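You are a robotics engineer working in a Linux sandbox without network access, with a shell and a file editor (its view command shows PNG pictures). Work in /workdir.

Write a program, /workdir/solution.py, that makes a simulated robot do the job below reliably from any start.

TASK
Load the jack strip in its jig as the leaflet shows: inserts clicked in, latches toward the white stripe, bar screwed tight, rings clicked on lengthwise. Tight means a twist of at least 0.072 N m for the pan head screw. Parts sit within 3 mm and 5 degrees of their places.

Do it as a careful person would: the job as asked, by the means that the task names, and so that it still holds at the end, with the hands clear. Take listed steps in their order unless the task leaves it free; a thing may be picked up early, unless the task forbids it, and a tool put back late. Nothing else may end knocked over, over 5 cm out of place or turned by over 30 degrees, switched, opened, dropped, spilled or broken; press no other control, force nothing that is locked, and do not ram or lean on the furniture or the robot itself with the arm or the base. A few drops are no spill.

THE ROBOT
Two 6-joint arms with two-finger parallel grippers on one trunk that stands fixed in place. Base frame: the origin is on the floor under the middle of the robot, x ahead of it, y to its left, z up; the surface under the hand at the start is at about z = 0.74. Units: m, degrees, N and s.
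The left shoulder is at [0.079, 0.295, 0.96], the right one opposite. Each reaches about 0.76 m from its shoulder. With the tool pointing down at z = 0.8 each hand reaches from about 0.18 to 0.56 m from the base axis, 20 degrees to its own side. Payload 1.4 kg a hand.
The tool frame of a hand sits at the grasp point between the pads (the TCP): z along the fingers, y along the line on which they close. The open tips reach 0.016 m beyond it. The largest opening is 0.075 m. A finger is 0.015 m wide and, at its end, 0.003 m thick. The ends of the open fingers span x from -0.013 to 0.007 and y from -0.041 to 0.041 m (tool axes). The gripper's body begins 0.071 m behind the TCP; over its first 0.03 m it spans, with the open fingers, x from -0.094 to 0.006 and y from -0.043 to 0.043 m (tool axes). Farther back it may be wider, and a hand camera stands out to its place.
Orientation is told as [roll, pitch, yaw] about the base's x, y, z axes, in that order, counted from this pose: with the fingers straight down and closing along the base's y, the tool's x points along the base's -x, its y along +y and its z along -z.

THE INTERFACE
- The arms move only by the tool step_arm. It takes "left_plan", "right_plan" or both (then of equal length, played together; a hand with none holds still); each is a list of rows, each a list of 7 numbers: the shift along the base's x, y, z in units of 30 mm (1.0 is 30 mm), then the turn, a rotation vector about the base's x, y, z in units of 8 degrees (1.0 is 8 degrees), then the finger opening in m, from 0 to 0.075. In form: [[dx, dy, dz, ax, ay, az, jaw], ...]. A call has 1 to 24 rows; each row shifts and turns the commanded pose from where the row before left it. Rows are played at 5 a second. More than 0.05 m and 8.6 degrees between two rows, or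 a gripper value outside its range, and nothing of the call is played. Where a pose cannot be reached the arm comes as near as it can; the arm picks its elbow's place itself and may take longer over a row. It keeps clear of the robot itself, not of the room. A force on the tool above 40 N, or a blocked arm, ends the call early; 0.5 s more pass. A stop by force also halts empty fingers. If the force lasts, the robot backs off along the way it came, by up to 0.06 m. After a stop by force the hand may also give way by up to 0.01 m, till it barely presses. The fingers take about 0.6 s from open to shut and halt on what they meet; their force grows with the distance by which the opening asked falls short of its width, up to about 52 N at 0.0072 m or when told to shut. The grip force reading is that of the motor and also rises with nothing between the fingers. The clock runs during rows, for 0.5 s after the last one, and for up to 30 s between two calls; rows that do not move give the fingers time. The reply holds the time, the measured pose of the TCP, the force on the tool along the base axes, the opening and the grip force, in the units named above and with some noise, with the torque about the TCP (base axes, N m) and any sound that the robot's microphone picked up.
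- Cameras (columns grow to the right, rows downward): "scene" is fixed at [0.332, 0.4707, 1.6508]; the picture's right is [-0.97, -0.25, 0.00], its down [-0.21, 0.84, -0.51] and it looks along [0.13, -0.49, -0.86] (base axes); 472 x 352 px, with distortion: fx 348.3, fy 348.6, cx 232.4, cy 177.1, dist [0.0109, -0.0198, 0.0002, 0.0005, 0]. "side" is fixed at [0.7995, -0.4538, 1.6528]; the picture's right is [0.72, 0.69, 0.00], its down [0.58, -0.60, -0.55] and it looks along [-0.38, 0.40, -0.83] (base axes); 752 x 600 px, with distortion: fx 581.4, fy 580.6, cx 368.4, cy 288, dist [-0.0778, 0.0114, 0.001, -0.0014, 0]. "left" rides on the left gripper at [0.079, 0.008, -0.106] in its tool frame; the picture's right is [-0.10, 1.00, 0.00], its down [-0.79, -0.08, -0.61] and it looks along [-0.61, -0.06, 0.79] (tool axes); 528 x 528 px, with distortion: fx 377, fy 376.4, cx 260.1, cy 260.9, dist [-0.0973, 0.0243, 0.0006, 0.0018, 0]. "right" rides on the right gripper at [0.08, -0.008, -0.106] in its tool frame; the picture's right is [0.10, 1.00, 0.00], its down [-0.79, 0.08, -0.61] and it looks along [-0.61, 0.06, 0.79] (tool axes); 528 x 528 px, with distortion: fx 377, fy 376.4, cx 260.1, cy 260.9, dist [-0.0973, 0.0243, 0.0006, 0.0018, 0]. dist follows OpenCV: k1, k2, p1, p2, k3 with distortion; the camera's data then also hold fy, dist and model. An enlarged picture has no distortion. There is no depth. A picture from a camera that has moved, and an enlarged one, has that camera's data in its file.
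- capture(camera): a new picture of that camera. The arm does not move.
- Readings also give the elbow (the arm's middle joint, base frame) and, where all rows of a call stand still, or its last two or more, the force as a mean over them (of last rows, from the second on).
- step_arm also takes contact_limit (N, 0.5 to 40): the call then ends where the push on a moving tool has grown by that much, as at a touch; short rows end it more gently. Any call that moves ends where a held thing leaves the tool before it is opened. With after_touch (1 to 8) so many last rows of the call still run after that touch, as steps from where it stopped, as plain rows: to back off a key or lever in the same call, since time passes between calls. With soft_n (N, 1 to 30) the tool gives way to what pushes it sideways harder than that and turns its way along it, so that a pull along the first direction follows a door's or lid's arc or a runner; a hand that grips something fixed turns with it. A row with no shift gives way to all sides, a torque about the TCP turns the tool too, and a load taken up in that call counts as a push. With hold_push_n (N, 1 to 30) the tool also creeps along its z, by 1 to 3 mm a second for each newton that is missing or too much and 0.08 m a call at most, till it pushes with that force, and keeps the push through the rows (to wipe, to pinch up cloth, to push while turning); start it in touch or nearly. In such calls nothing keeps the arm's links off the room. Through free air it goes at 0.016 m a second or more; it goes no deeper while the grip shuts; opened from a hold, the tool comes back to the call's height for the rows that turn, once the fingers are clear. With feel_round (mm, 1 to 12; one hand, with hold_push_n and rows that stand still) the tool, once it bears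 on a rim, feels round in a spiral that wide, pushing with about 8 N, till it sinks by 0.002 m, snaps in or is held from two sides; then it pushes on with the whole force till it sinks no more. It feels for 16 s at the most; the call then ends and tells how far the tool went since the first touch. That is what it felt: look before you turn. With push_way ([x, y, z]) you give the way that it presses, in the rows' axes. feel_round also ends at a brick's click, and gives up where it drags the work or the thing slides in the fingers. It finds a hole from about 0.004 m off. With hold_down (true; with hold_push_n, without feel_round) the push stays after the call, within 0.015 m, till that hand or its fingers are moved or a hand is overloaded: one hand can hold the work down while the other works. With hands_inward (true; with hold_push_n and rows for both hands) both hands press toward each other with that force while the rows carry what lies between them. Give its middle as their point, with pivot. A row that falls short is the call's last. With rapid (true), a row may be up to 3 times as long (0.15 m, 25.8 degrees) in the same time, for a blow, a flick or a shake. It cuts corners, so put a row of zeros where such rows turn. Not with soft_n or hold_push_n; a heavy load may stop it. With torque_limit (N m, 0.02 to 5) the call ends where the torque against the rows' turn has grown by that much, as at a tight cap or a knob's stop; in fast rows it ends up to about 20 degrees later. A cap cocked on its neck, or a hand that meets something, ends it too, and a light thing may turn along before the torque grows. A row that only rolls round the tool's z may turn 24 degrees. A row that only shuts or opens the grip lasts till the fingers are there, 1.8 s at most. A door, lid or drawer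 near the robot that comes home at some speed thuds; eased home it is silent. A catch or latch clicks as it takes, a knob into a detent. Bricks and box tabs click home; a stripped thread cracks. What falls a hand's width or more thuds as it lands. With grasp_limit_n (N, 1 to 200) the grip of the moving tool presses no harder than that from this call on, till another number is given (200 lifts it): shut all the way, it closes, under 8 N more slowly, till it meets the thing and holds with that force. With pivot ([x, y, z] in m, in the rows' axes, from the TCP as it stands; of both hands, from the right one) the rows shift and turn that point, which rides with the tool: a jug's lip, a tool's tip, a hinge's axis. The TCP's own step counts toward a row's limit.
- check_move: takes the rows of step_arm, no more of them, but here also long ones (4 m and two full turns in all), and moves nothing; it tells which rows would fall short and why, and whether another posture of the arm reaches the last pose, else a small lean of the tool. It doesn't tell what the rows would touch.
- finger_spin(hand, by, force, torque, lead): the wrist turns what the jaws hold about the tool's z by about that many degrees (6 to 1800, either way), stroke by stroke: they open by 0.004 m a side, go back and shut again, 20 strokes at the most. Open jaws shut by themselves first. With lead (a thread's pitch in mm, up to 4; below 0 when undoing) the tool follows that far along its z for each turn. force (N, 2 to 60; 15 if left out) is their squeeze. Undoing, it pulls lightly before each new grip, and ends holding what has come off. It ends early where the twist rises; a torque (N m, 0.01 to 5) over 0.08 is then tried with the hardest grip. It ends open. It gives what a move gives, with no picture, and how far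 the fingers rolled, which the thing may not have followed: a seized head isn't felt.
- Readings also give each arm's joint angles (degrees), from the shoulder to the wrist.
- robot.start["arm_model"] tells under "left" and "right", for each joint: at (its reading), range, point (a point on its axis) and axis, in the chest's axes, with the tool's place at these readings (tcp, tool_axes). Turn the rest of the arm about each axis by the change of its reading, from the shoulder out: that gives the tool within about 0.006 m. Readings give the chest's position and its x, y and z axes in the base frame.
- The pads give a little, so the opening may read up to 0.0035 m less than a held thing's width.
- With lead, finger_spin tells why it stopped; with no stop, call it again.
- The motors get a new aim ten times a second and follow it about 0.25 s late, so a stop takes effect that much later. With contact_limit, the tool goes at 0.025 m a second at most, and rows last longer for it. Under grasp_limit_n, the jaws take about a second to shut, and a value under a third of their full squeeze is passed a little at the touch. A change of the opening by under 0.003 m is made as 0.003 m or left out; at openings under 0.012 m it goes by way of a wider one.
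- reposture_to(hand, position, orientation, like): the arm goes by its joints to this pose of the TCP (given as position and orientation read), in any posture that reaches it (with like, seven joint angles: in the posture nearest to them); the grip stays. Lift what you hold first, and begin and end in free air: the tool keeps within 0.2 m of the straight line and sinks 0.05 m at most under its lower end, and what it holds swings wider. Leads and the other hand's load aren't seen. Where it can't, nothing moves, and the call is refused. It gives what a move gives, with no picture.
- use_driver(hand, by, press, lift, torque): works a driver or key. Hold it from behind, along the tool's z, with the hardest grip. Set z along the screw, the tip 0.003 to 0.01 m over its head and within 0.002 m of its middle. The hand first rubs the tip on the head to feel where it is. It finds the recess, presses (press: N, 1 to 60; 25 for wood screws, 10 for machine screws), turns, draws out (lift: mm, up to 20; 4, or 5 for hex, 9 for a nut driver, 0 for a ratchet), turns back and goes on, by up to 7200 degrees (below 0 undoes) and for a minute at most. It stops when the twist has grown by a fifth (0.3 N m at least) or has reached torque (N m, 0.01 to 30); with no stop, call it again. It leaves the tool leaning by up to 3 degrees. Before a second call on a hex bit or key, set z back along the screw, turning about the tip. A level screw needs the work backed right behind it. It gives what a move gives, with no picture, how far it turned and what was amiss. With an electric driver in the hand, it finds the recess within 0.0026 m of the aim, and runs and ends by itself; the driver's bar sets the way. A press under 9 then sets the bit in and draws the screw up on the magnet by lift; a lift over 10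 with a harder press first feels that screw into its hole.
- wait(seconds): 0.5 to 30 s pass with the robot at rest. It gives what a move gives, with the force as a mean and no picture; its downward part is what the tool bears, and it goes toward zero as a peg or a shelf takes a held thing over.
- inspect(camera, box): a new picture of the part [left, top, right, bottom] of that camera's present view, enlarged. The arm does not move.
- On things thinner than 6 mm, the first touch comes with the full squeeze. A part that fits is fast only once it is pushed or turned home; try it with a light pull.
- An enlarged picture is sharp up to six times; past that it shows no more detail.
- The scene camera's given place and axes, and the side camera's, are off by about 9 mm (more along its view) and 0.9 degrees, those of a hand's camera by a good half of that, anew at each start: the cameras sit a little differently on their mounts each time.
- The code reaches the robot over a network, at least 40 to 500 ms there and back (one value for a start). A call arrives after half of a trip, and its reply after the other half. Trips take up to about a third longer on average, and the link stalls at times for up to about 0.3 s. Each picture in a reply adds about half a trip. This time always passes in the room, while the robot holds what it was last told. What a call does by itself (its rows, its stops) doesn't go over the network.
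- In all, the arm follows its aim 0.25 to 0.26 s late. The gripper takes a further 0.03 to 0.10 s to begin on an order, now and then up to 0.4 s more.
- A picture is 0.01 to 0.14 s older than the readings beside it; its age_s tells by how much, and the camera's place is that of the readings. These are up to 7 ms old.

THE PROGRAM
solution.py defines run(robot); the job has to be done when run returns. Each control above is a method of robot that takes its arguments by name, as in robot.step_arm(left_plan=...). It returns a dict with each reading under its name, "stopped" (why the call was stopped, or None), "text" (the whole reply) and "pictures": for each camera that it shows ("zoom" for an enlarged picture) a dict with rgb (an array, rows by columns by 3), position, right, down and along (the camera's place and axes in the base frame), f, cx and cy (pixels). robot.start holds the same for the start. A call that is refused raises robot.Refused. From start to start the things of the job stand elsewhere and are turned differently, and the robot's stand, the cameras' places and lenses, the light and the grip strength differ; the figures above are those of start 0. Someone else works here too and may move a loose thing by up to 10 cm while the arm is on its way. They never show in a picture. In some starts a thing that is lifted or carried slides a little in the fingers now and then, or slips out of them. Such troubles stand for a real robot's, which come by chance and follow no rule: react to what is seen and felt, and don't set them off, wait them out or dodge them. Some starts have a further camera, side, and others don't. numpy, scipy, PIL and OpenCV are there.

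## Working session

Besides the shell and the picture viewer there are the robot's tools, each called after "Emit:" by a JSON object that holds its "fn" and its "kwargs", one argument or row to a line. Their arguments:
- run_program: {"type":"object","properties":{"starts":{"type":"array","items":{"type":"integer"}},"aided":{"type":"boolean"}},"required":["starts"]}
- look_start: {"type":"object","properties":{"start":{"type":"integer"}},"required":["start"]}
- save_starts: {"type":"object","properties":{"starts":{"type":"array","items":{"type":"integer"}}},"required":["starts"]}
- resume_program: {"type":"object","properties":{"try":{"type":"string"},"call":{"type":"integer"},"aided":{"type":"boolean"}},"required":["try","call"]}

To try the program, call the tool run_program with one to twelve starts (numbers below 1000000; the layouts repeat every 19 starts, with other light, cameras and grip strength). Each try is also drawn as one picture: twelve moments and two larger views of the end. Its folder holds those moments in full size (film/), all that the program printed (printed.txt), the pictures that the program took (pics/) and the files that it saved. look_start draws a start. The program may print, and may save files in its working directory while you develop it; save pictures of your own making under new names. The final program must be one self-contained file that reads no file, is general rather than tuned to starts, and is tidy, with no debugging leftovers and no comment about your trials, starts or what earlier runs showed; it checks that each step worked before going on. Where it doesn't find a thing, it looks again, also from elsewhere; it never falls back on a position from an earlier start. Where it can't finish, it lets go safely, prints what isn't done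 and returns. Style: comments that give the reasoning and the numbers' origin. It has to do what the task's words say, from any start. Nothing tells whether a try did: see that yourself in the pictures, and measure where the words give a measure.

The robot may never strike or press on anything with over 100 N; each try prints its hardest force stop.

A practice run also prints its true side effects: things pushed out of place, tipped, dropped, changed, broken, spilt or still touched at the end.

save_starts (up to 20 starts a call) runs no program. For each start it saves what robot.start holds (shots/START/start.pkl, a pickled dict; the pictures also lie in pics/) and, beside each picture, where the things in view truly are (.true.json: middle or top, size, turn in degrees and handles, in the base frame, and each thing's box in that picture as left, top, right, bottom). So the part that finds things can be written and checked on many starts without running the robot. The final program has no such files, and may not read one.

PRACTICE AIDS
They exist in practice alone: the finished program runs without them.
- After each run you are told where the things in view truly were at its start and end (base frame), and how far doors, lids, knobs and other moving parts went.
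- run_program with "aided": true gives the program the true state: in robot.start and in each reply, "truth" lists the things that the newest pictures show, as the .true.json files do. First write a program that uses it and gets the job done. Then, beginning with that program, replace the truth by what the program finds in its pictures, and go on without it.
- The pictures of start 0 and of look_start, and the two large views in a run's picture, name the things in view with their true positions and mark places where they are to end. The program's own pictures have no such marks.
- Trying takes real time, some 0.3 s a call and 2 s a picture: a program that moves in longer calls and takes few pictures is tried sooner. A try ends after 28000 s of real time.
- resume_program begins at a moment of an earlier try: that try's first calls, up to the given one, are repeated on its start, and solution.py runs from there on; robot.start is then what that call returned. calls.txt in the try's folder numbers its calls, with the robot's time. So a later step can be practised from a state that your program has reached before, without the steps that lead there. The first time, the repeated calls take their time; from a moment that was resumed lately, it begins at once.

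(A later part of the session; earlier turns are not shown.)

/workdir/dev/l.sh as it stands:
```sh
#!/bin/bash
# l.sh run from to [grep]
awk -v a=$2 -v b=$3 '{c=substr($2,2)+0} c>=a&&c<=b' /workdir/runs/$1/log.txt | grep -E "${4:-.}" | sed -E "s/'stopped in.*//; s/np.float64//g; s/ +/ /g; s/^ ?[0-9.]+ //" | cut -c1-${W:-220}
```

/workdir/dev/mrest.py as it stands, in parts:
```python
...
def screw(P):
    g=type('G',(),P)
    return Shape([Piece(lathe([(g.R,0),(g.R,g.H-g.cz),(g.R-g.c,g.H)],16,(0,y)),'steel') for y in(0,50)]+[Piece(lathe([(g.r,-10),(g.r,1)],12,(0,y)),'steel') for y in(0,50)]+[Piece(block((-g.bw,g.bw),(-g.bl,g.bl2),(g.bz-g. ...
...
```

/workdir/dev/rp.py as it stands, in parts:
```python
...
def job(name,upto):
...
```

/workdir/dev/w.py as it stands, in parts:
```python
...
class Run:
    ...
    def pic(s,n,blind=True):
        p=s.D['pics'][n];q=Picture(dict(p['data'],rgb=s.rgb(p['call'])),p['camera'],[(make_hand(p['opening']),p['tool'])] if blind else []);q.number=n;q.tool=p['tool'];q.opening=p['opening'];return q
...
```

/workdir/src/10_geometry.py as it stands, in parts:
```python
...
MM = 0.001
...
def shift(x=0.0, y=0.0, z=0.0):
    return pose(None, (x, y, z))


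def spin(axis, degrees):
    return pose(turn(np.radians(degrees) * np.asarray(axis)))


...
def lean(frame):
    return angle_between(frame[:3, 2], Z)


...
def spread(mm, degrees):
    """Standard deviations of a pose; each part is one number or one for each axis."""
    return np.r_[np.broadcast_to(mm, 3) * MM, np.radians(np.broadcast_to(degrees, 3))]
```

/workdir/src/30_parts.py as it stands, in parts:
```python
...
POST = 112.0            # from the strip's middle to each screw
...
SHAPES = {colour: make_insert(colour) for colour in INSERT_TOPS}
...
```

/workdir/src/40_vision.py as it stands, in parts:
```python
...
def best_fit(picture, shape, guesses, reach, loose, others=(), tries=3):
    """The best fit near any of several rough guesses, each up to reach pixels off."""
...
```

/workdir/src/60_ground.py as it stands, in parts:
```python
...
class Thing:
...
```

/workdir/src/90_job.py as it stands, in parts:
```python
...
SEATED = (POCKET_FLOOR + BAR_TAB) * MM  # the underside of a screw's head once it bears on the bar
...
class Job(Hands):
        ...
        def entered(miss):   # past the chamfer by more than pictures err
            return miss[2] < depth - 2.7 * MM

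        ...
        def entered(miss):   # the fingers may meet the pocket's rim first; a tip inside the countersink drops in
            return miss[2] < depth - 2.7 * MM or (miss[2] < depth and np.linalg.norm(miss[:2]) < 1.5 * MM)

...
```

```bash
cd /workdir/dev
cat > lo.py <<'E'
from w import *
def lodged(picture, screw, others):
    hole = shift(0, np.sign(screw.frame[1, 3]) * POST * MM, SEATED - MM)
    guesses = [hole @ spin(Z, yaw) @ spin(Y, degrees) for degrees in (22, 36, 55) for yaw in range(0, 360, 20)]
    return best_fit(picture, screw.shape, guesses, 12, spread(0.4, 8), others, tries=6)
for name,step in (('028_start59',9),('028_start65',1),('021_start52',2),('028_start62',4)):
    R=Run(name);F=[f for f in R.fits if f['tag']=='spot' and f['kind']=='screw' and abs(abs(f['frame'][1,3])-.112)<.01 and abs(f['frame'][0,3])<.01]
    if name[-2:]=='59': F=[f for f in F if f['pic']>490];F=F[:3]+F[3::step]
    else: F=F[::step][:9]
    for f in F:
        t=Thing('screw',f['frame']);t0=time.time();fit=lodged(R.pic(f['pic']),t,[(SHAPES[a],b) for a,b in f['others']])
        print(name[-2:],f['pic'],'old %.2f lean %2.0f'%(f['score'],lean(f['frame'])),'new %.2f lean %2.0f to %4.0f'%(fit.score,lean(fit.frame),np.degrees(np.arctan2(fit.frame[1,2],fit.frame[0,2]))),(fit.frame[:3,3]*1e3).round(1))
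print(time.time()-t0)
E
python3 lo.py
```

```text
59 494 old 0.29 lean 14 new 0.28 lean 55 to  100 [  -1.1 -112.7   37.6]
59 497 old 0.32 lean 17 new 0.54 lean 54 to -118 [   0.8 -110.7   37.8]
59 500 old 0.32 lean 18 new 0.56 lean 54 to -117 [   1.3 -110.5   37. ]
59 503 old 0.33 lean 19 new 0.58 lean 55 to -117 [   1.4 -111.5   37.7]
59 538 old 0.29 lean 14 new 0.51 lean 27 to  -99 [   0.3 -110.2   36.2]
59 589 old 0.28 lean  2 new 0.44 lean 25 to -118 [   0.5 -111.    36.7]
59 640 old 0.29 lean 15 new 0.43 lean 23 to  -97 [   0.3 -110.8   36.6]
59 678 old 0.28 lean 17 new 0.40 lean 22 to -117 [   0.3 -111.    36.7]
59 735 old 0.23 lean 14 new 0.28 lean 39 to -143 [   1.3 -111.1   36.9]
59 789 old 0.23 lean  8 new 0.30 lean 37 to -143 [   0.9 -111.2   36.9]
59 843 old 0.23 lean  8 new 0.29 lean 38 to -142 [   1.3 -111.2   36.9]
59 897 old 0.23 lean 14 new 0.26 lean 22 to   39 [  -0.7 -112.    37.3]
59 951 old 0.23 lean 10 new 0.28 lean 39 to  -21 [  -1.4 -111.5   36.7]
65 366 old 0.29 lean 15 new 0.29 lean 34 to  117 [  0.2 111.2  37. ]
65 369 old 0.25 lean  5 new 0.41 lean 55 to  116 [  0.3 110.9  37.5]
65 372 old 0.29 lean 13 new 0.46 lean 59 to  113 [  0.7 110.3  36.6]
65 375 old 0.35 lean 11 new 0.45 lean 56 to  119 [  1.6 111.5  37.8]
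65 378 old 0.23 lean 25 new 0.30 lean 51 to  116 [  0.4 111.2  36.8]
65 382 old 0.24 lean 17 new 0.36 lean 54 to   18 [ -2.1 111.7  37. ]
65 388 old 0.23 lean 13 new 0.40 lean 55 to    2 [ -2.  112.   37.2]
65 538 old 0.43 lean  2 new 0.44 lean 35 to  -80 [ -0.2 112.9  37.5]
65 541 old 0.46 lean  2 new 0.42 lean 36 to  -81 [ -0.2 112.8  37.5]
52 354 old 0.21 lean  7 new 0.37 lean 61 to   -0 [ -2.2 111.8  36.1]
52 360 old 0.26 lean  9 new 0.30 lean 29 to  155 [  0.9 111.2  37.2]
52 396 old 0.45 lean  0 new 0.26 lean 26 to   17 [ -1.1 111.6  36.7]
52 402 old 0.46 lean  0 new 0.30 lean 24 to  -98 [  0.6 113.1  38.1]
52 408 old 0.45 lean  0 new 0.29 lean 22 to -102 [  0.4 112.2  37.5]
52 414 old 0.44 lean  1 new 0.27 lean 20 to -100 [  0.3 111.8  37.2]
52 420 old 0.45 lean  0 new 0.27 lean 20 to  -99 [  0.4 111.5  37. ]
52 447 old 0.38 lean  1 new 0.22 lean 37 to  -99 [  -0.6 -111.2   36.8]
52 453 old 0.37 lean  0 new 0.24 lean 23 to   99 [   0.3 -112.9   37.9]
62 281 old 0.47 lean  0 new 0.23 lean 24 to  121 [ -0.9 111.5  37.1]
62 296 old 0.46 lean  1 new 0.30 lean 23 to -100 [  0.4 112.7  37.8]
62 312 old 0.47 lean  1 new 0.31 lean 23 to -100 [  0.5 113.2  38.1]
62 330 old 0.48 lean  1 new 0.30 lean 23 to  -97 [  0.2 113.2  37.9]
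62 378 old 0.52 lean  0 new 0.22 lean 55 to  139 [  -0.5 -112.5   37.7]
62 393 old 0.48 lean  0 new 0.27 lean 22 to   99 [   0.3 -112.4   37.4]
62 409 old 0.48 lean  0 new 0.26 lean 24 to   99 [   0.4 -113.1   38. ]
1.1063387393951416
```

```bash
cd /workdir/dev; W=130 ./l.sh 028_start65 1247 1800 'fit (spot|adopt.*screw \[.*\] 0\.[4-9])|take|leaving|TROU|RELE' | cut -c1-105; echo; W=130 ./l.sh 028_start59 4037 4300 'fit (spot|adopt.*screw \[.*\] 0\.[4-9])|take' | cut -c1-105;  W=130 ./l.sh 028_start59 460 530 'fit (spot|adopt.*white)|take' | cut -c1-105; cat ../runs/0{19,21,28}*/log.txt | grep -B1 ' NECK' | grep 'fit spot' | awk '{for(i=1;i<=NF;i++) if($i ~ /\]$/){print $(i+1); break}}' | sort -n | uniq -c | tr -s ' \n' ' '
```

```text
c1247 fit spot p587 screw [-11.4 12.4 2.4 69.8 -44.6 -54.1] 0.16 [10.48 -4.95 -3.86 0.01 0.02 -2.18]
c1247 TROUBLE it is no longer where it was seen
c1341 fit adopt p630 screw [-11.3 6.6 33. 77. -21. -25.5] 0.41 0.34
c1341 fit adopt p630 screw [ -13.5 20.5 23.3 2.5 -113.3 -137.3] 0.44 0.39
c1341 take screw inf left 9.00 [101. 0. 3.]
c1341 TROUBLE no hand can get a grip on it
c1397 fit adopt p656 screw [ 191.6 -415.8 -23.9 -30.5 23.8 -113.1] 0.53 0.45
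c1397 take screw inf left 9.00 [-149. 11. 66.]
c1397 TROUBLE no hand can get a grip on it
c1448 fit adopt p679 screw [ 96.8 278.9 -21.6 107.7 -76.7 -56.8] 0.44 0.72
c1450 fit adopt p680 screw [ 96.4 391.4 -19.8 -126.8 -59.5 68.8] 0.45 0.37
c1455 fit adopt p682 screw [-28.9 195. -25.9 78.3 12.6 15.3] 0.41 0.65
c1459 fit adopt p684 screw [ 94.2 392.6 -16.9 139.9 -42. -75.8] 0.46 0.34
c1461 fit adopt p685 screw [ 98.2 278. -23.3 103.5 -67.8 -56.9] 0.42 0.65
c1481 fit adopt p694 screw [ 95.9 272.6 -28.1 -3. 22. 111.7] 0.52 0.92
c1481 take screw inf left 9.00 [166. -12. -66.]
c1481 TROUBLE no hand can get a grip on it
c1534 fit adopt p720 screw [-23.4 -87.8 0.4 60.7 61.7 75. ] 0.41 0.33
c1538 fit adopt p722 screw [ 193.8 -419.8 -25.2 0.4 -114.3 -138.6] 0.41 0.65
c1543 fit adopt p724 screw [-24.1 -90.3 0.4 58.9 64.6 78.3] 0.41 0.22
c1582 fit adopt p740 screw [ 96.5 394.9 -24.3 10.1 -0.8 -16.3] 0.53 0.97
c1582 take screw inf left 9.00 [170. -1. 164.]
c1582 TROUBLE no hand can get a grip on it
c1634 fit adopt p764 screw [ 188.6 -415.7 -22.8 -51.8 4. -148.2] 0.50 0.60
c1634 take screw inf left 9.00 [-168. 36. 28.]
c1634 TROUBLE no hand can get a grip on it
c1684 fit adopt p787 screw [ 97.8 279. -22.1 105.8 -74.4 -58.3] 0.43 0.68
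c1686 fit adopt p788 screw [ 94.3 390. -16.9 141. -43.3 -76.3] 0.44 0.45
c1691 fit adopt p790 screw [-29.5 195.3 -26.2 78.3 12.2 14.8] 0.41 0.66
c1695 fit adopt p792 screw [ 86.9 394.3 -24.9 -98.3 -52.6 -52.3] 0.41 0.86
c1697 fit adopt p793 screw [ 98.3 278.3 -22.8 103.5 -67.4 -57.4] 0.41 0.74
c1718 fit adopt p802 screw [ 98.2 279.2 -11. 150.1 52.8 -21.2] 0.47 0.93
c1720 fit adopt p803 screw [-28.1 193.3 -25.8 78.3 12.6 15.2] 0.45 0.60
c1720 take screw 39.20 left 9.00 [ 0. -6. -72.]
c1722 fit spot p804 screw [-29.3 196.3 -24.7 78.2 12.5 15.2] 0.34 [-1.13 2.98 1.15 -0.04 -0.04 -0.02]
c1727 leaving [(inf), (35.92153965972672)]
c1735 take screw 26.41 right 9.00 [ 0. -34. 90.]
c1740 fit spot p806 screw [-160.1 -27.6 -26.6 78.6 0.8 0.9] 0.46 [-0.97 2.38 -1.72 -0.64 -0.08 0.91]
c1750 leaving [(6.366420289509967), (43.364721013962956)]
c1779 fit spot p830 screw [ -0.2 -112.1 34.1 -0.4 0.6 180. ] 0.67 [-0.21 -0.07 0.07 -0.41 -0.27 -0.05]
c1779 RELEASED screw [-0.21 -0.07 0.07 -0.41 -0.27 -0.05]
c1783 fit spot p833 screw [ -0.2 -111.9 33.9 -0.6 0.4 179.9] 0.44 [ 0.05 0.19 -0.15 0.14 -0.08 -0.04]

c4049 fit adopt p983 screw [-35.6 -62.9 -6.6 76.6 21.9 26.6] 0.52 0.69
c4049 take screw inf left 9.00 [ 101. -0. -148.]
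c4099 fit adopt p1006 screw [ 96. 280.9 -19.4 109.2 -81.2 -58.7] 0.44 0.80
c4115 fit adopt p1013 screw [-36.3 -65.9 -5.6 76.6 22.1 26.9] 0.58 0.57
c4115 take screw inf left 9.00 [ 101. -0. -148.]
c4166 fit adopt p1036 screw [-35.9 -62.6 -6.7 76.8 21.5 26.1] 0.50 0.68
c4166 take screw inf left 9.00 [ 101. 0. -149.]
c4213 fit adopt p1057 screw [ 94.2 269.8 -18.6 141. -40.8 -76.6] 0.45 0.92
c4215 fit adopt p1058 screw [ 95.5 391.2 -19.1 -126.3 -58.7 69.1] 0.45 0.54
c4222 fit adopt p1061 screw [ 95.5 392.9 -18.4 -6.8 -123. 5.1] 0.44 0.58
c4224 fit adopt p1062 screw [ 94.8 269.1 -18.3 142.1 -40.1 -76.8] 0.46 0.89
c4226 fit adopt p1063 screw [ -22.4 90.1 5.1 -20.7 -129. -105.6] 0.46 0.10
c4228 fit adopt p1064 screw [-19.5 113.3 10.9 -90.4 39.1 33.6] 0.45 0.36
c4228 fit adopt p1064 screw [-12.7 47.1 19.5 32.5 45.1 2.4] 0.61 0.17
c4233 fit adopt p1066 screw [-35.8 -66. -5.9 76.7 21.6 26.2] 0.57 0.58
c4233 take screw inf left 9.00 [ 101. -0. -149.]
c4288 fit adopt p1093 screw [ 90.4 -437.4 -24.9 53.8 6.2 105.7] 0.54 0.64
c4288 take screw 42.54 right 9.00 [ 4. -29. -26.]
c4290 fit spot p1094 screw [ 97.4 -437.9 -25.7 49.4 10.9 101.1] 0.23 [ 6.92 -0.53 -0.81 -6.64 0.51 -3.21]
c460 take white 46.77 left 21.00 [ -0. 40. 107.]
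c465 fit spot p244 white [ -72.7 169.1 9. 27.9 -177.7 0.2] 0.36 [ 9.31 3.79 3.86 -0.17 0.12 1.03]
c477 fit adopt p248 white [ 31.5 346.9 -29.4 0.2 -0.1 12.9] 0.78 0.68
c477 take white inf left 9.40 [ 180. 0. -167.]
c488 fit adopt p252 white [ 27.9 349.6 -28.8 0.4 0. 13.1] 0.71 0.70
c498 fit adopt p259 white [ 103.9 -144.7 -27.4 0. -0.2 -0.6] 0.69 0.65
c520 take white 3.09 left 9.40 [ 0. -5. -77.]
c525 fit spot p269 white [ 30.5 347. -29.9 0.1 0.1 12.7] 0.75 [ 2.68 -2.53 -1.1 -0.25 0.02 -0.39]
 4 0.22 20 0.23 17 0.24 3 0.25 3 0.26 3 0.27 12 0.28 10 0.29 6 0.30 9 0.31 1 0.32 3 0.33 6 0.34 5 0.35 12 0.36 14 0.37 17 0.38 27 0.39 33 0.40 45 0.41 42 0.42 54 0.43 66 0.44 77 0.45 103 0.46 72 0.47 72 0.48 37 0.49 23 0.50 17 0.51 6 0.52 6 0.53 4 0.54 
```

```bash
cd /workdir && wc -l src/* && cat src/90_job.py
```

```text
    24 src/00_head.py
    34 src/05_dev.py
    74 src/10_geometry.py
   132 src/20_shapes.py
   180 src/30_parts.py
   188 src/40_vision.py
    44 src/45_colours.py
   259 src/50_arm.py
    86 src/60_ground.py
   337 src/70_bench.py
   111 src/80_plans.py
   348 src/85_hands.py
   398 src/90_job.py
    19 src/95_run.py
  2234 total
# ---------------------------------------------------------------------------
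# The job
# ---------------------------------------------------------------------------

RIM = (POCKET_FLOOR + 4) * MM           # the top of the pockets that take the bar's ends
HEAD = 9 * MM                           # the width of a screw's head
AJAR = HEAD + 2 * SNUG                  # the opening between two grips on it
SEATED = (POCKET_FLOOR + BAR_TAB) * MM  # the underside of a screw's head once it bears on the bar


class Step:
    """One part to be put in: its kind, its frame when it is home, and how deep it goes into its hole."""

    def __init__(self, name, kind, seat, depth):
        self.name, self.kind, self.seat, self.depth = name, kind, seat, depth * MM


def leaflet():
    steps = [Step(f"the {colour} insert in port {port + 1}", colour, shift(0, PORTS[port] * MM, -NOSE * MM), NOSE)
             for colour in INSERT_ORDER for port in range(10) if LOADING[port] == colour]
    steps.append(Step("the bar", "bar", shift(z=POCKET_FLOOR * MM), 4))
    ends = (("left", 1), ("right", -1))
    steps += [Step(f"the {end} screw", "screw", shift(0, s * POST * MM, THREAD * MM), SEATED / MM - THREAD)
              for end, s in ends]
    peg = (POCKET_FLOOR + BAR_HEIGHT - RING_PEG) * MM
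    return steps + [Step(f"the {end} ring", "ring", shift(0, s * RING_HOLE * MM, peg) @ spin(Z, 90), RING_PEG)
                    for end, s in ends]


class Job(Hands):
    def install(self, step):
        """Does a step, and tries again where it goes wrong."""
        put_in = {"bar": self.lay_bar, "screw": self.start_screw}.get(step.kind, self.click_in)
        misses = 0
        for attempt in range(10):
            log('STEP', step.name, attempt)  #DEV
            try:
                if attempt:
                    self.recover()
                misses = misses + 1 if self.held else 0
                thing = self.held or self.choose(step.kind)
                if not thing:
                    break
                if step.kind != "screw" or thing.base is not self.strip:   # a started screw is never pulled at
                    target = self.fetch(thing, step.seat, regrip=misses % 4 == 3)
                    put_in(self.busy, thing, target, step.depth)
                if step.kind == "screw":
                    self.tighten(thing, shift(*step.seat[:2, 3]))
                thing.done = True
                return
            except self.mishaps as trouble:
                print(f"{step.name}: {trouble}")
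                log('TROUBLE', trouble)  #DEV
        raise Trouble(f"gave up on {step.name}")

    def recover(self):
        """Gets the hand clear and sees to the strip. If the hand is empty, something may have moved or fallen."""
        if self.busy:
            with contextlib.suppress(*self.mishaps):
                self.busy.grip(None, rest=2)
                self.check_grip(self.busy)
            if self.held:
                self.back_off(self.busy, self.busy.tool)
            else:
                self.let_go(self.busy, SNUG)
        if not self.reseat_strip() and self.held:
            return self.see_knocked(self.busy)
        lost, self.lost = self.lost, None
        if not lost or lost.base not in (None, self.strip) or not self.search(lost.kind, self.circle(lost.middle)):
            self.survey()

    def choose(self, kind):
        """Places are filled from the left, so the leftmost part of a kind has the shortest way."""
        for _ in range(3):
            loose = [thing for thing in self.things if thing.kind == kind and not thing.done]
            if loose:
                return max(loose, key=lambda thing: (thing.base is self.strip, thing.frame[1, 3]))
            if not self.search(kind, self.sweep()):
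                self.survey()
        print(f"no {kind} part is to be seen")

    def free_spot(self, ground):
        """The roomiest spot between the robot and the jig, where both hands reach."""
        spots = [(x, y, TABLE_IN_BASE) for x in (0.34, 0.3, 0.38) for y in (0, 0.04, -0.04, 0.08, -0.08)]
        return shift(*ground.roomiest(carry(self.arms[0].stand, spots))[0, :2])

    def stops(self, thing, ground):
        """Frames in which a thing can be set down on its way."""
        if thing.kind in ("ring", "screw") and lean(thing.frame) < 45:   # upright, they would only fall over
            return []
        rests = resting(thing.kind)[:None if lean(thing.frame) > 45 else 1]   # a hand turns it 90 degrees at a time
        yaws = (0,) if thing.kind == "bar" else range(0, 360, 30)
        spot = self.free_spot(ground)
        return [spot @ spin(Z, yaw) @ rest for yaw in yaws for rest in rests]

    def put_aside(self):
        """Frees the hand of what it holds."""
        if self.held:
            rests = [rest @ alike for rest in resting(self.held.kind) for alike in GRIPS[self.held.kind].alike]
            tools = [rest @ inverse(self.hold) for rest in rests]
            tool = min(tools, key=lambda tool: tool[2, 2])
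            if lean(tool) < 135:   # the hand can't lay it flat, so it is stood on its end
                tool = facing(0, 0)
            frame = self.free_spot(self.ground()) @ spin(Z, -yaw_of(tool)) @ pose(tool[:3, :3]) @ self.hold
            self.set_down(self.busy, shift(z=TABLE - carry(frame, self.held.shape.points)[:, 2].min()) @ frame)

    def stand_down(self):
        """Puts down what is in the hand, and takes both hands clear."""
        with contextlib.suppress(*self.mishaps):
            self.put_aside()
        for arm in self.arms * 2:   # twice, in case a move is cut short
            try:
                self.park(arm)
            except self.mishaps:    # the fingers may be caught on something
                with contextlib.suppress(*self.mishaps):
                    self.let_go(self.busy or arm, ROOMY)

    def fetch(self, thing, seat, regrip):
        """Gets a thing into a hand in a grip that can seat it. Returns the frame that it is to have there."""
        ground = self.ground(thing)
        route = Route(self.arms, ground, thing.kind, seat, self.stops(thing, ground))
        for _ in range(5):
            if not self.held:
                self.pick(thing, route)
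            target, seated = route.leaving(self.busy, self.hold, self.width, 100 * regrip)
            if seated:
                return target
            self.set_down(self.busy, target)
            if regrip:   # it may not have gone in because it was the wrong way round
                thing.sure, regrip = 0.0, False
        raise Trouble("no grip will seat it")

    def release(self, arm, thing, target, spare):
        self.let_go(arm, spare)
        thing.frame, thing.base = target, self.strip

    def confirm(self, arm, thing):
        """Measures a thing that was let go on the strip, if need be from other sides too."""
        if not any(self.spot(viewer, thing) for viewer in itertools.chain([arm], self.circle(thing.middle))):
            self.lose(thing, "it is not where it was let go")

    # --- inserts and rings

    def click_in(self, arm, thing, target, depth):
        def entered(miss):   # past the chamfer by more than pictures err
            return miss[2] < depth - 2.7 * MM

        self.offer(arm, target, depth)
        if not self.lower(arm, target, depth, entered):
            arm.rise(7 * MM, pace=2)
            arm.feel_in(28)
            if not arm.clicked and not entered(self.miss(arm, target)):
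                raise Trouble("it missed its hole")
        self.push(arm, 6)
        self.release(arm, thing, target, SNUG)   # no trial pull: the strip would only come out of its jig
        if not arm.clicked:
            self.press_home(arm, thing)
        if not arm.clicked:
            self.confirm(arm, thing)
            log('RELEASED', thing.kind, gap(thing.frame, target) * U)  #DEV
            if gap(thing.frame, target)[2] > 0.4 * MM:   # short of its catch, a part stands about 1 mm high
                raise Trouble("it did not click")

    @staticmethod
    def push(arm, steps, steady=False):
        """Pushes down till something clicks. Each step adds about 5 N; a catch takes up to 25 N.
        The arm bends aside under this load; steady steers against that."""
        relaxed, start = arm.aim, arm.tool
        for _ in range(steps):
            step = shift(*steady * gap(start, arm.tool)[:2], -5 * MM)
            if arm.clicked or not arm.move(step @ arm.aim, pace=2, rest=1):
                break
        # A hand that eased off all the way would lift the strip by the part that has just latched.
        arm.move(shift(z=min(gap(arm.tool, relaxed)[2] - MM, 0)) @ relaxed, pace=8)

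    def press_home(self, arm, thing):
        """Presses on a thing's top with shut fingers: it may have jammed in their grip, or they met its neighbour."""
        log('PRESS')  #DEV
        top, rotation = carry(thing.frame, thing.shape.points[:, 2].max() * Z), arm.tool[:3, :3]
        # The more the hand leans, the nearer to the pads' lower edge they touch; from 15 degrees on, at that edge.
        touch = pose(rotation, top) @ shift(np.clip(27 * rotation[2, 0], -7, 7) * MM, 0, -PAD * MM)
        arm.correct(shift(z=10 * MM) @ touch, pace=5)
        arm.grip(0, rest=3)
        self.tie(arm, thing)
        arm.settle(shift(z=6 * MM) @ touch, 1.2)
        arm.rise(-6 * MM, pace=2)
        self.push(arm, 7, steady=True)   # a catch does not take a part that leans by 5 degrees
        self.back_off(arm, touch)

    # --- the bar

    def lay_bar(self, arm, bar, target, depth):
        def down(miss):   # an end that lies on its pocket's rim or chamfer is 2.5 to 4 mm high
            return miss[2] + abs(miss[3]) * POST * MM < 1.5 * MM

        self.offer(arm, target, depth)
        if not self.lower(arm, target, depth, down):
            raise Trouble("it missed its pockets")
        arm.rise(-3 * MM, pace=2)
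        self.release(arm, bar, target, ROOMY)
        fit = self.side_view(bar)
        if fit.score > FAINT:
            bar.frame = fit.frame
        else:
            self.vantage(arm, bar.middle, 0.26, 0)
            self.confirm(arm, bar)
        log('RELEASED', 'bar', gap(bar.frame, target) * U)  #DEV
        if not down(gap(bar.frame, target)):
            raise Trouble("an end is not down in its pocket")
        bar.frame = target

    # --- the screws

    def start_screw(self, arm, screw, target, depth):
        def entered(miss):   # the fingers may meet the pocket's rim first; a tip inside the countersink drops in
            return miss[2] < depth - 2.7 * MM or (miss[2] < depth and np.linalg.norm(miss[:2]) < 1.5 * MM)

        self.offer(arm, target, depth)
        if not self.lower(arm, target, depth, entered):
            raise Trouble("it missed its hole")
        arm.rise(-2 * MM, pace=2)
        self.release(arm, screw, target, ROOMY)
        self.confirm(arm, screw)
        log('RELEASED', 'screw', gap(screw.frame, target) * U)  #DEV

    def stroke_yaws(self, post):
        """The arm and the yaws, clockwise, of the longest stroke that an upright hand can make over a post.
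        The camera faces the strip's middle, so that the fingers' sloping backs stay clear of the bar."""
        yaws, strokes = np.sort(np.arange(25, 160, 5) * np.sign(post[1, 3]))[::-1], []
        for arm in self.arms:
            fine = [arm.reaches([over(post, yaw, RIM + rise) for rise in (0, 10 * MM)], 2) for yaw in yaws]
            strokes.append((arm, yaws[fine]))
        arm, yaws = max(strokes, key=lambda stroke: len(stroke[1]))
        if len(yaws) < 4:
            raise Trouble("no hand can turn it")
        return arm, yaws

    @staticmethod
    def swing(arm, post, yaw, tips, dip=0, **options):
        """Turns the upright hand about a post. On its way it aims lower by dip."""
        yaws = np.degrees(eased(*np.radians([[yaw_of(arm.tool)], [yaw]]), 5))[:, 0]
        way = [over(post, between, tips - dip) for between in yaws] + [over(post, yaw, tips)]
        return arm.play(arm.postures(way)[0], pace=20, **options)

    def stroke(self, arm, post, yaws, tips, jaw, twist):
        """Turns the open hand back, pinches the head with the pads' ends at a height, turns it clockwise till
        it resists with a twist, and opens again. Returns "turned", "resisted", "empty" or "failed"."""
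        if not self.swing(arm, post, yaws[0], tips + 2.5 * MM, jaw=AJAR):
            return "failed"
        start = over(post, yaws[0], tips)
        arm.settle(start, (2, 1.5, 0.6), 5)
        miss = gap(arm.tool, start)[:3]
        log('stroke', gap(arm.tool, start) * U, tips * 1e3)  #DEV
        if np.linalg.norm(miss) > 3.5 * MM:
            return "failed"
        smooth = arm.grip(jaw, rest=3)
        if arm.opening > HEAD - PAD_GIVE:   # it bears down a little, since a hand that wobbles up lifts the strip
            smooth &= self.swing(arm, post, yaws[-1], tips + min(miss[2], 0), 2 * MM, torque_limit=twist)
        log('turned', gap(arm.tool, over(post, yaws[-1], tips)) * U)  #DEV
        gripped, resisted = arm.opening > HEAD - PAD_GIVE, "torque" in (arm.reply["stopped"] or "")
        smooth &= arm.grip(AJAR, rest=2)
        return "empty" if not gripped else "resisted" if resisted else "turned" if smooth else "failed"

    def measure_head(self, arm, screw, post, yaw):
        """Lifts the hand clear and measures how high the screw stands. Returns whether it was seen, and its cross."""
        clear = over(post, yaw, RIM + 14 * MM)
        way = gap(clear, arm.tool)
        if self.busy is arm and np.linalg.norm(way[:2]) < 20 * MM and lean(arm.tool) > 174:
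            arm.correct(shift(z=way[2]) @ arm.tool, pace=5)
            self.swing(arm, post, yaw, RIM + 14 * MM, jaw=AJAR)
        else:
            self.travel(arm, clear, jaw=AJAR)
        arm.reset_aim()
        seen = self.spot(arm, screw)
        cross = see_cross(self.close_up(arm, screw, 0.01), screw.frame)
        screw.frame = shift(z=np.clip(screw.frame[2, 3], SEATED - SCREW_SHANK * MM, THREAD * MM)) @ post
        log('NECK', screw.frame[2, 3] * 1e3 + SCREW_SHANK)  #DEV
        return seen, cross

    def tighten(self, screw, post):
        """The leaflet shows no tool, and the fingers can twist a head with about 0.16 N m before they slip."""
        arm, yaws = self.stroke_yaws(post)
        turned, result = 0, None
        crosses = []   # how the head looked after each of the latest strokes, as long as they all met resistance
        for _ in range(45):
            seen, cross = self.measure_head(arm, screw, post, crosswise(yaws))
            if not seen and result == "empty" and turned < 720:
                self.lose(screw, "it fell out of its hole")
            neck = screw.frame[2, 3] + SCREW_SHANK * MM
            if result == "resisted":
                crosses.append(cross)
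            if len(crosses) == 3:
                # Friction can stop a stroke too, but then the head has gone along by 20 degrees or more.
                log('CROSS', *map(turn_between, crosses, crosses[1:]))  #DEV
                seated = neck < SEATED + 1.8 * MM and max(map(turn_between, crosses, crosses[1:])) < 12
                if not self.reseat_strip() and seated:
                    return
                result, crosses = None, crosses[1:]
                continue
            tips = max(neck - MM, RIM + 0.6 * MM)
            arm.correct(over(post, crosswise(yaws), tips + 3 * MM), pace=4)
            for _ in range(5):
                # The grip is gentle till the thread has caught. Tight is 0.072 N m; the third twist adds a margin.
                result = self.stroke(arm, post, yaws, tips, HEAD - 5 * MM if turned < 360 and not crosses else 0,
                                     0.09 if len(crosses) < 2 else 0.12)
                log('RESULT', result)  #DEV
                if result != "turned":
                    break
                turned, crosses = turned + yaws[0] - yaws[-1], []
            if result in ("empty", "failed"):
                self.back_off(arm, arm.tool)
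                self.reseat_strip()
            if turned > 4000:   # 4.8 mm of thread at a pitch of 0.8 mm take 2160 degrees
                break
        raise Trouble("it does not get tight")

    # --- the strip

    def see_strip(self):
        """The strip's frame in its jig: down in the nest, or on the nest's rim with one end, one side or both."""
        arm, home, up = self.busy or self.arms[0], np.eye(4), shift(z=NEST / 2 * MM)
        perches = [home, up @ up] + [up @ pose(turn(s * NEST / lever * axis))
                                     for axis, lever in ((X, 240), (Y, 44)) for s in (-1, 1)]
        mounted = [thing for thing in self.things if thing.base is self.strip]
        loaded, others = Shape(SHAPES["plate"].pieces + pieces_of(mounted, home)), self.others(self.strip, *mounted)
        self.travel(arm, side_on(arm, home[:3, 3]))
        picture = self.tie(arm, self.strip, -0.06)
        jig = best_fit(picture, SHAPES["jig"], [home], picture.span(home[:3, 3], 8 * MM), spread(4, 0.3),
                       others + [(loaded, home)]).frame
        fit = max((Fit(picture, loaded, jig @ perch, spread((2, 2, 0.3), (0.1, 1, 1)), others + [(SHAPES["jig"], jig)],
                       (16, 8, 4)) for perch in perches), key=lambda fit: fit.score)
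        noted('perch', picture, 'plate', fit.frame, fit.score, mounted + others, inside=str(gap(inverse(jig) @ fit.frame, home) * U))  #DEV
        return inverse(jig) @ fit.frame if fit.score > 0.3 else home

    def reseat_strip(self):
        """A hand that catches on the loose strip may lift it out of its nest. Tells whether it had to be put back."""
        for attempt in range(5):
            strip = self.see_strip()
            strays = [(post, gap(strip @ post, post)) for post in (shift(y=POST * MM), shift(y=-POST * MM))]
            raised = [(post, stray) for post, stray in strays if stray[2] > NEST / 3 * MM]
            if not raised:
                return attempt > 0
            self.put_aside()
            for post, stray in raised:
                log('RESEAT', post[1, 3], stray * U)  #DEV
                self.shove_in(post, abs(stray[1]))
        raise Trouble("the strip will not go back into its jig")

    def shove_in(self, post, overhang):
        """Shoves a raised end of the strip inward and then to both sides: it drops in as it passes the nest.
        A grip would not do, as it would lever the other end out."""
        def visit(tips, *places):
            for across, outward in places:
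                frame = shift(across * MM, outward * MM * np.sign(post[1, 3])) @ over(post, crosswise(yaws), tips)
                arm.settle(frame, (1, 1, 0.7), 3)

        arm, yaws = self.stroke_yaws(post)
        far = 32 + overhang / MM   # the fingers' fronts meet the post when the tool is 18 mm from its middle
        self.travel(arm, shift(y=far * MM * np.sign(post[1, 3])) @ over(post, crosswise(yaws), RIM + 15 * MM), jaw=0)
        visit(RIM - 6 * MM, (0, far), (0, 12), (0, 31))
        # The sides are shoved from just over the nest's rim, so as to miss the strip once it is down.
        arm.rise(-RIM - MM, pace=4)
        tips = arm.tool[2, 3] + (2.5 - PAD) * MM
        log('rim at', arm.tool[2, 3] * 1e3 - PAD)  #DEV
        astride = (52 + 16 * abs(arm.tool[1, 1])) / abs(arm.tool[0, 1]) * MM   # 4 mm off each side, also at a slant
        arm.rise(9 * MM, pace=4)
        for jaw, places in ((astride + 12 * MM, [(0, 4)]), (astride, [(8, 4), (-8, 4), (0, 4)])):
            arm.grip(jaw, rest=3)
            visit(tips, *places)
        self.back_off(arm, arm.tool)


def see_cross(picture, screw):
    """How the brightness changes, degree by degree, round the far wall of a head's recess: a cone with four slots."""
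    top = carry(screw, (SCREW_SHANK + SCREW_HEAD) * MM * Z)
    sight = top - picture.eye
    radii, angles = np.meshgrid(np.linspace(2, 2.6, 4), np.arctan2(sight[1], sight[0]) + np.radians(np.arange(-90, 91)))
    wall = top + np.dstack([radii * np.cos(angles), radii * np.sin(angles), 0.9 * (radii - RECESS)]) * MM
    return np.diff(cv2.GaussianBlur(picture.sample(picture.pixels(wall))[..., 0], (0, 0), 2).mean(1))


def turn_between(before, after):
    """The degrees between two sights of a cross, which looks the same every quarter turn."""
    likeness = np.correlate(before, after, "full")
    degrees = np.bincount((np.arange(len(likeness)) - len(before) + 1) % 90, likeness).argmax()
    return min(degrees, 90 - degrees)


def crosswise(yaws):
    """The yaw at which the jaws close most nearly across the strip."""
    return yaws[abs(abs(yaws) - 90).argmin()]


def over(post, yaw, tips):
    """The frame of an upright hand whose pads end at a height over a post."""
    return shift(z=tips + PAD * MM) @ post @ facing(yaw, 0)
```

```bash
cd /workdir && cat src/80_plans.py
```

```text
# ---------------------------------------------------------------------------
# Planning: which hand takes a thing, how, and where it sets it down
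# ---------------------------------------------------------------------------

HOVER = 25 * MM   # a hand takes its close looks from this far above where it grips or lets go
REGRIP = 8.0      # what setting a thing down on its way costs, in the units of Grips.costs


def grip_sites(kind):
    """A point of the thing, the hand's yaws, the width there, the point's x and z in the tool's frame, a cost."""
    if kind == "bar":   # held anywhere but at its middle, it droops
        return [((0, 0, 7), (90,), 16.1, (0, 12), 0)]
    if kind == "ring":
        return [((0, 0, 30), (0,), 12, (0, 10), 0), ((0, 0, 22), (90,), 30, (0, 12), 4)]
    if kind == "screw":   # the jaws spit out a head that is less than 3 mm inside the pads' edges
        places = ((0, 10), 0), ((2.5, 11.2), 1), ((-3, 11.2), 1), ((0, 12), 4), ((3.3, 12.4), 7), ((-4, 12.4), 7)
        return [((0, 0, SCREW_SHANK + 2), (0,), 9, place, cost) for place, cost in places]
    if kind == "white":
        return [((0, 0, 28.5), (0, 90, 180, -90), 9.4, (0, 12), 1),
                ((0, 0, 15), (90, -90), 21, (0, 12), 0), ((0, 0, 15), (0, 180), 16.4, (0, 12), 0)]
    top = INSERT_TOPS[kind]
    return [((0, 0, top - 5), (90, -90), 21, (0, 12), 0), ((0, 0, top - 2.5), (90, -90), 21, (0, 12), 2.5),
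            ((0, 0, top - 8), (0, 180), 16.4, (0, 12), 0)]


class Grips:
    """All the ways in which a hand can hold one kind of thing."""

    def __init__(self, kind):
        ways = [(shift(*np.multiply(point, MM)) @ facing(yaw, tilt) @ shift(-x * MM, 0, -z * MM), width * MM, cost)
                for point, yaws, width, (x, z), cost in grip_sites(kind)
                for yaw in yaws for tilt in range(-180, 180, 5)]
        self.frames, self.widths, self.dislikes = map(np.array, zip(*ways))
        symmetry = {"bar": 180, "ring": 180, "screw": 15}.get(kind, 360)
        self.alike = np.array([spin(Z, yaw) for yaw in range(0, 360, symmetry)])

    def only(self, frame, width):
        """The one grip in which the thing is held now."""
        grips = copy.copy(self)
        grips.frames, grips.widths, grips.dislikes = frame[None], np.array([width]), np.zeros(1)
        return grips

    def costs(self, arm, ground, frames, spare):
        """For each frame of the thing and each grip: the cost, and the tool's frame. The jaws open spare a side."""
        tools = np.array(frames)[:, None, None] @ self.alike @ self.frames[:, None]
        lean = np.degrees(np.arccos(np.clip(-tools[..., 2, 2], -1, 1)))
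        costs = np.where((lean < 62) & (abs(tools[..., 2, 1]) < 0.35), (lean / 30) ** 2, np.inf)
        costs += 30 * abs(tools[..., 2, 1])
        # From low down the camera sees glare, and tells distances along the bench badly.
        elevation = np.degrees(np.arcsin(tools[..., 2, :3] @ unit(arm.mount[:3, 3])))
        costs += (np.maximum(25 - elevation, 0) / 7) ** 2
        for rise in (0, HOVER):
            open_ = np.isfinite(costs)
            if open_.any():
                slack = arm.postures(shift(z=rise) @ tools[open_])[1]
                costs[open_] += np.where(slack > 1, (np.maximum(12 - slack, 0) / 6) ** 2, np.inf)
        for width in np.unique(self.widths):
            open_ = np.isfinite(costs) & (self.widths == width)[:, None]
            if open_.any():
                rooms = ground.room(tools[open_], hand_cloud(arm, width - MM, width + 2 * spare), [0, 2, 5]) / MM
                costs[open_] += np.where(rooms[0] > -4, (2, 0.4, 0.15) @ np.clip(-rooms, 0, 8), np.inf)
        best = costs.argmin(-1)
        return costs.min(-1), np.take_along_axis(tools, best[..., None, None, None], 2)[:, :, 0]


GRIPS = {kind: Grips(kind) for kind in (*INSERT_TOPS, "bar", "ring", "screw")}
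ROOMY, SNUG = 6 * MM, 3 * MM   # how far each jaw stands off a thing on the table, and in the strip


class Route:
    """The cheapest way to get a thing to its seat, if need be by way of stops where it is gripped anew."""

    def __init__(self, arms, ground, kind, seat, stops):
        self.arms, self.ground, self.grips, self.shape = arms, ground, GRIPS[kind], SHAPES[kind]
        self.seat, self.stops = seat, list(stops)
        seating = [self.grips.costs(arm, ground, [seat], SNUG)[0][0] for arm in arms]
        self.onward = 2 * np.array(seating) + self.grips.dislikes   # by arm and grip; the seat matters most
        if self.stops:
            stopping = np.stack([self.grips.costs(arm, ground, stops, ROOMY)[0] for arm in arms], 1)
            for _ in range(3):
                self.from_stops = (stopping + self.onward).min((1, 2)) + REGRIP
                by_stops = (stopping + self.from_stops[:, None, None]).min(0) + self.grips.dislikes
                self.onward = np.minimum(self.onward, by_stops)

    def taking(self, frame):
        """Cost, arm, tool frame and width of the best grip on the thing where it lies."""
        # Far from the strip a thing may seem to lie some millimetres too low, and the table with it.
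        sunk = shift(z=min(carry(frame, self.shape.points)[:, 2].min() - TABLE, 0))
        choices = []
        for arm, onward in zip(self.arms, self.onward):
            costs, tools = self.grips.costs(arm, self.ground, [inverse(sunk) @ frame], ROOMY)
            costs = costs[0] + onward
            choices.append((costs.min(), arm, sunk @ tools[0, costs.argmin()], self.grips.widths[costs.argmin()]))
        return min(choices, key=lambda choice: choice[0])

    def leaving(self, arm, hold, width, doubt=0):
        """Where a thing that is held so goes next, and whether that is its seat, which costs doubt more."""
        grips = self.grips.only(inverse(hold), width)
        costs, tools = grips.costs(arm, self.ground, [self.seat], SNUG)
        choices = [(2 * costs[0, 0] + doubt, tools[0, 0] @ hold, True)]
        if self.stops:
            costs, tools = grips.costs(arm, self.ground, self.stops, ROOMY)
            costs = costs[:, 0] + np.minimum(self.from_stops, 1000)
            choices.append((costs.min(), tools[costs.argmin(), 0] @ hold, False))
        log('leaving', [c[0] for c in choices])  #DEV
        cost, target, seated = min(choices, key=lambda choice: choice[0])
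        if np.isinf(cost):
            raise Trouble("there is no way to set it down")
        return target, seated
```

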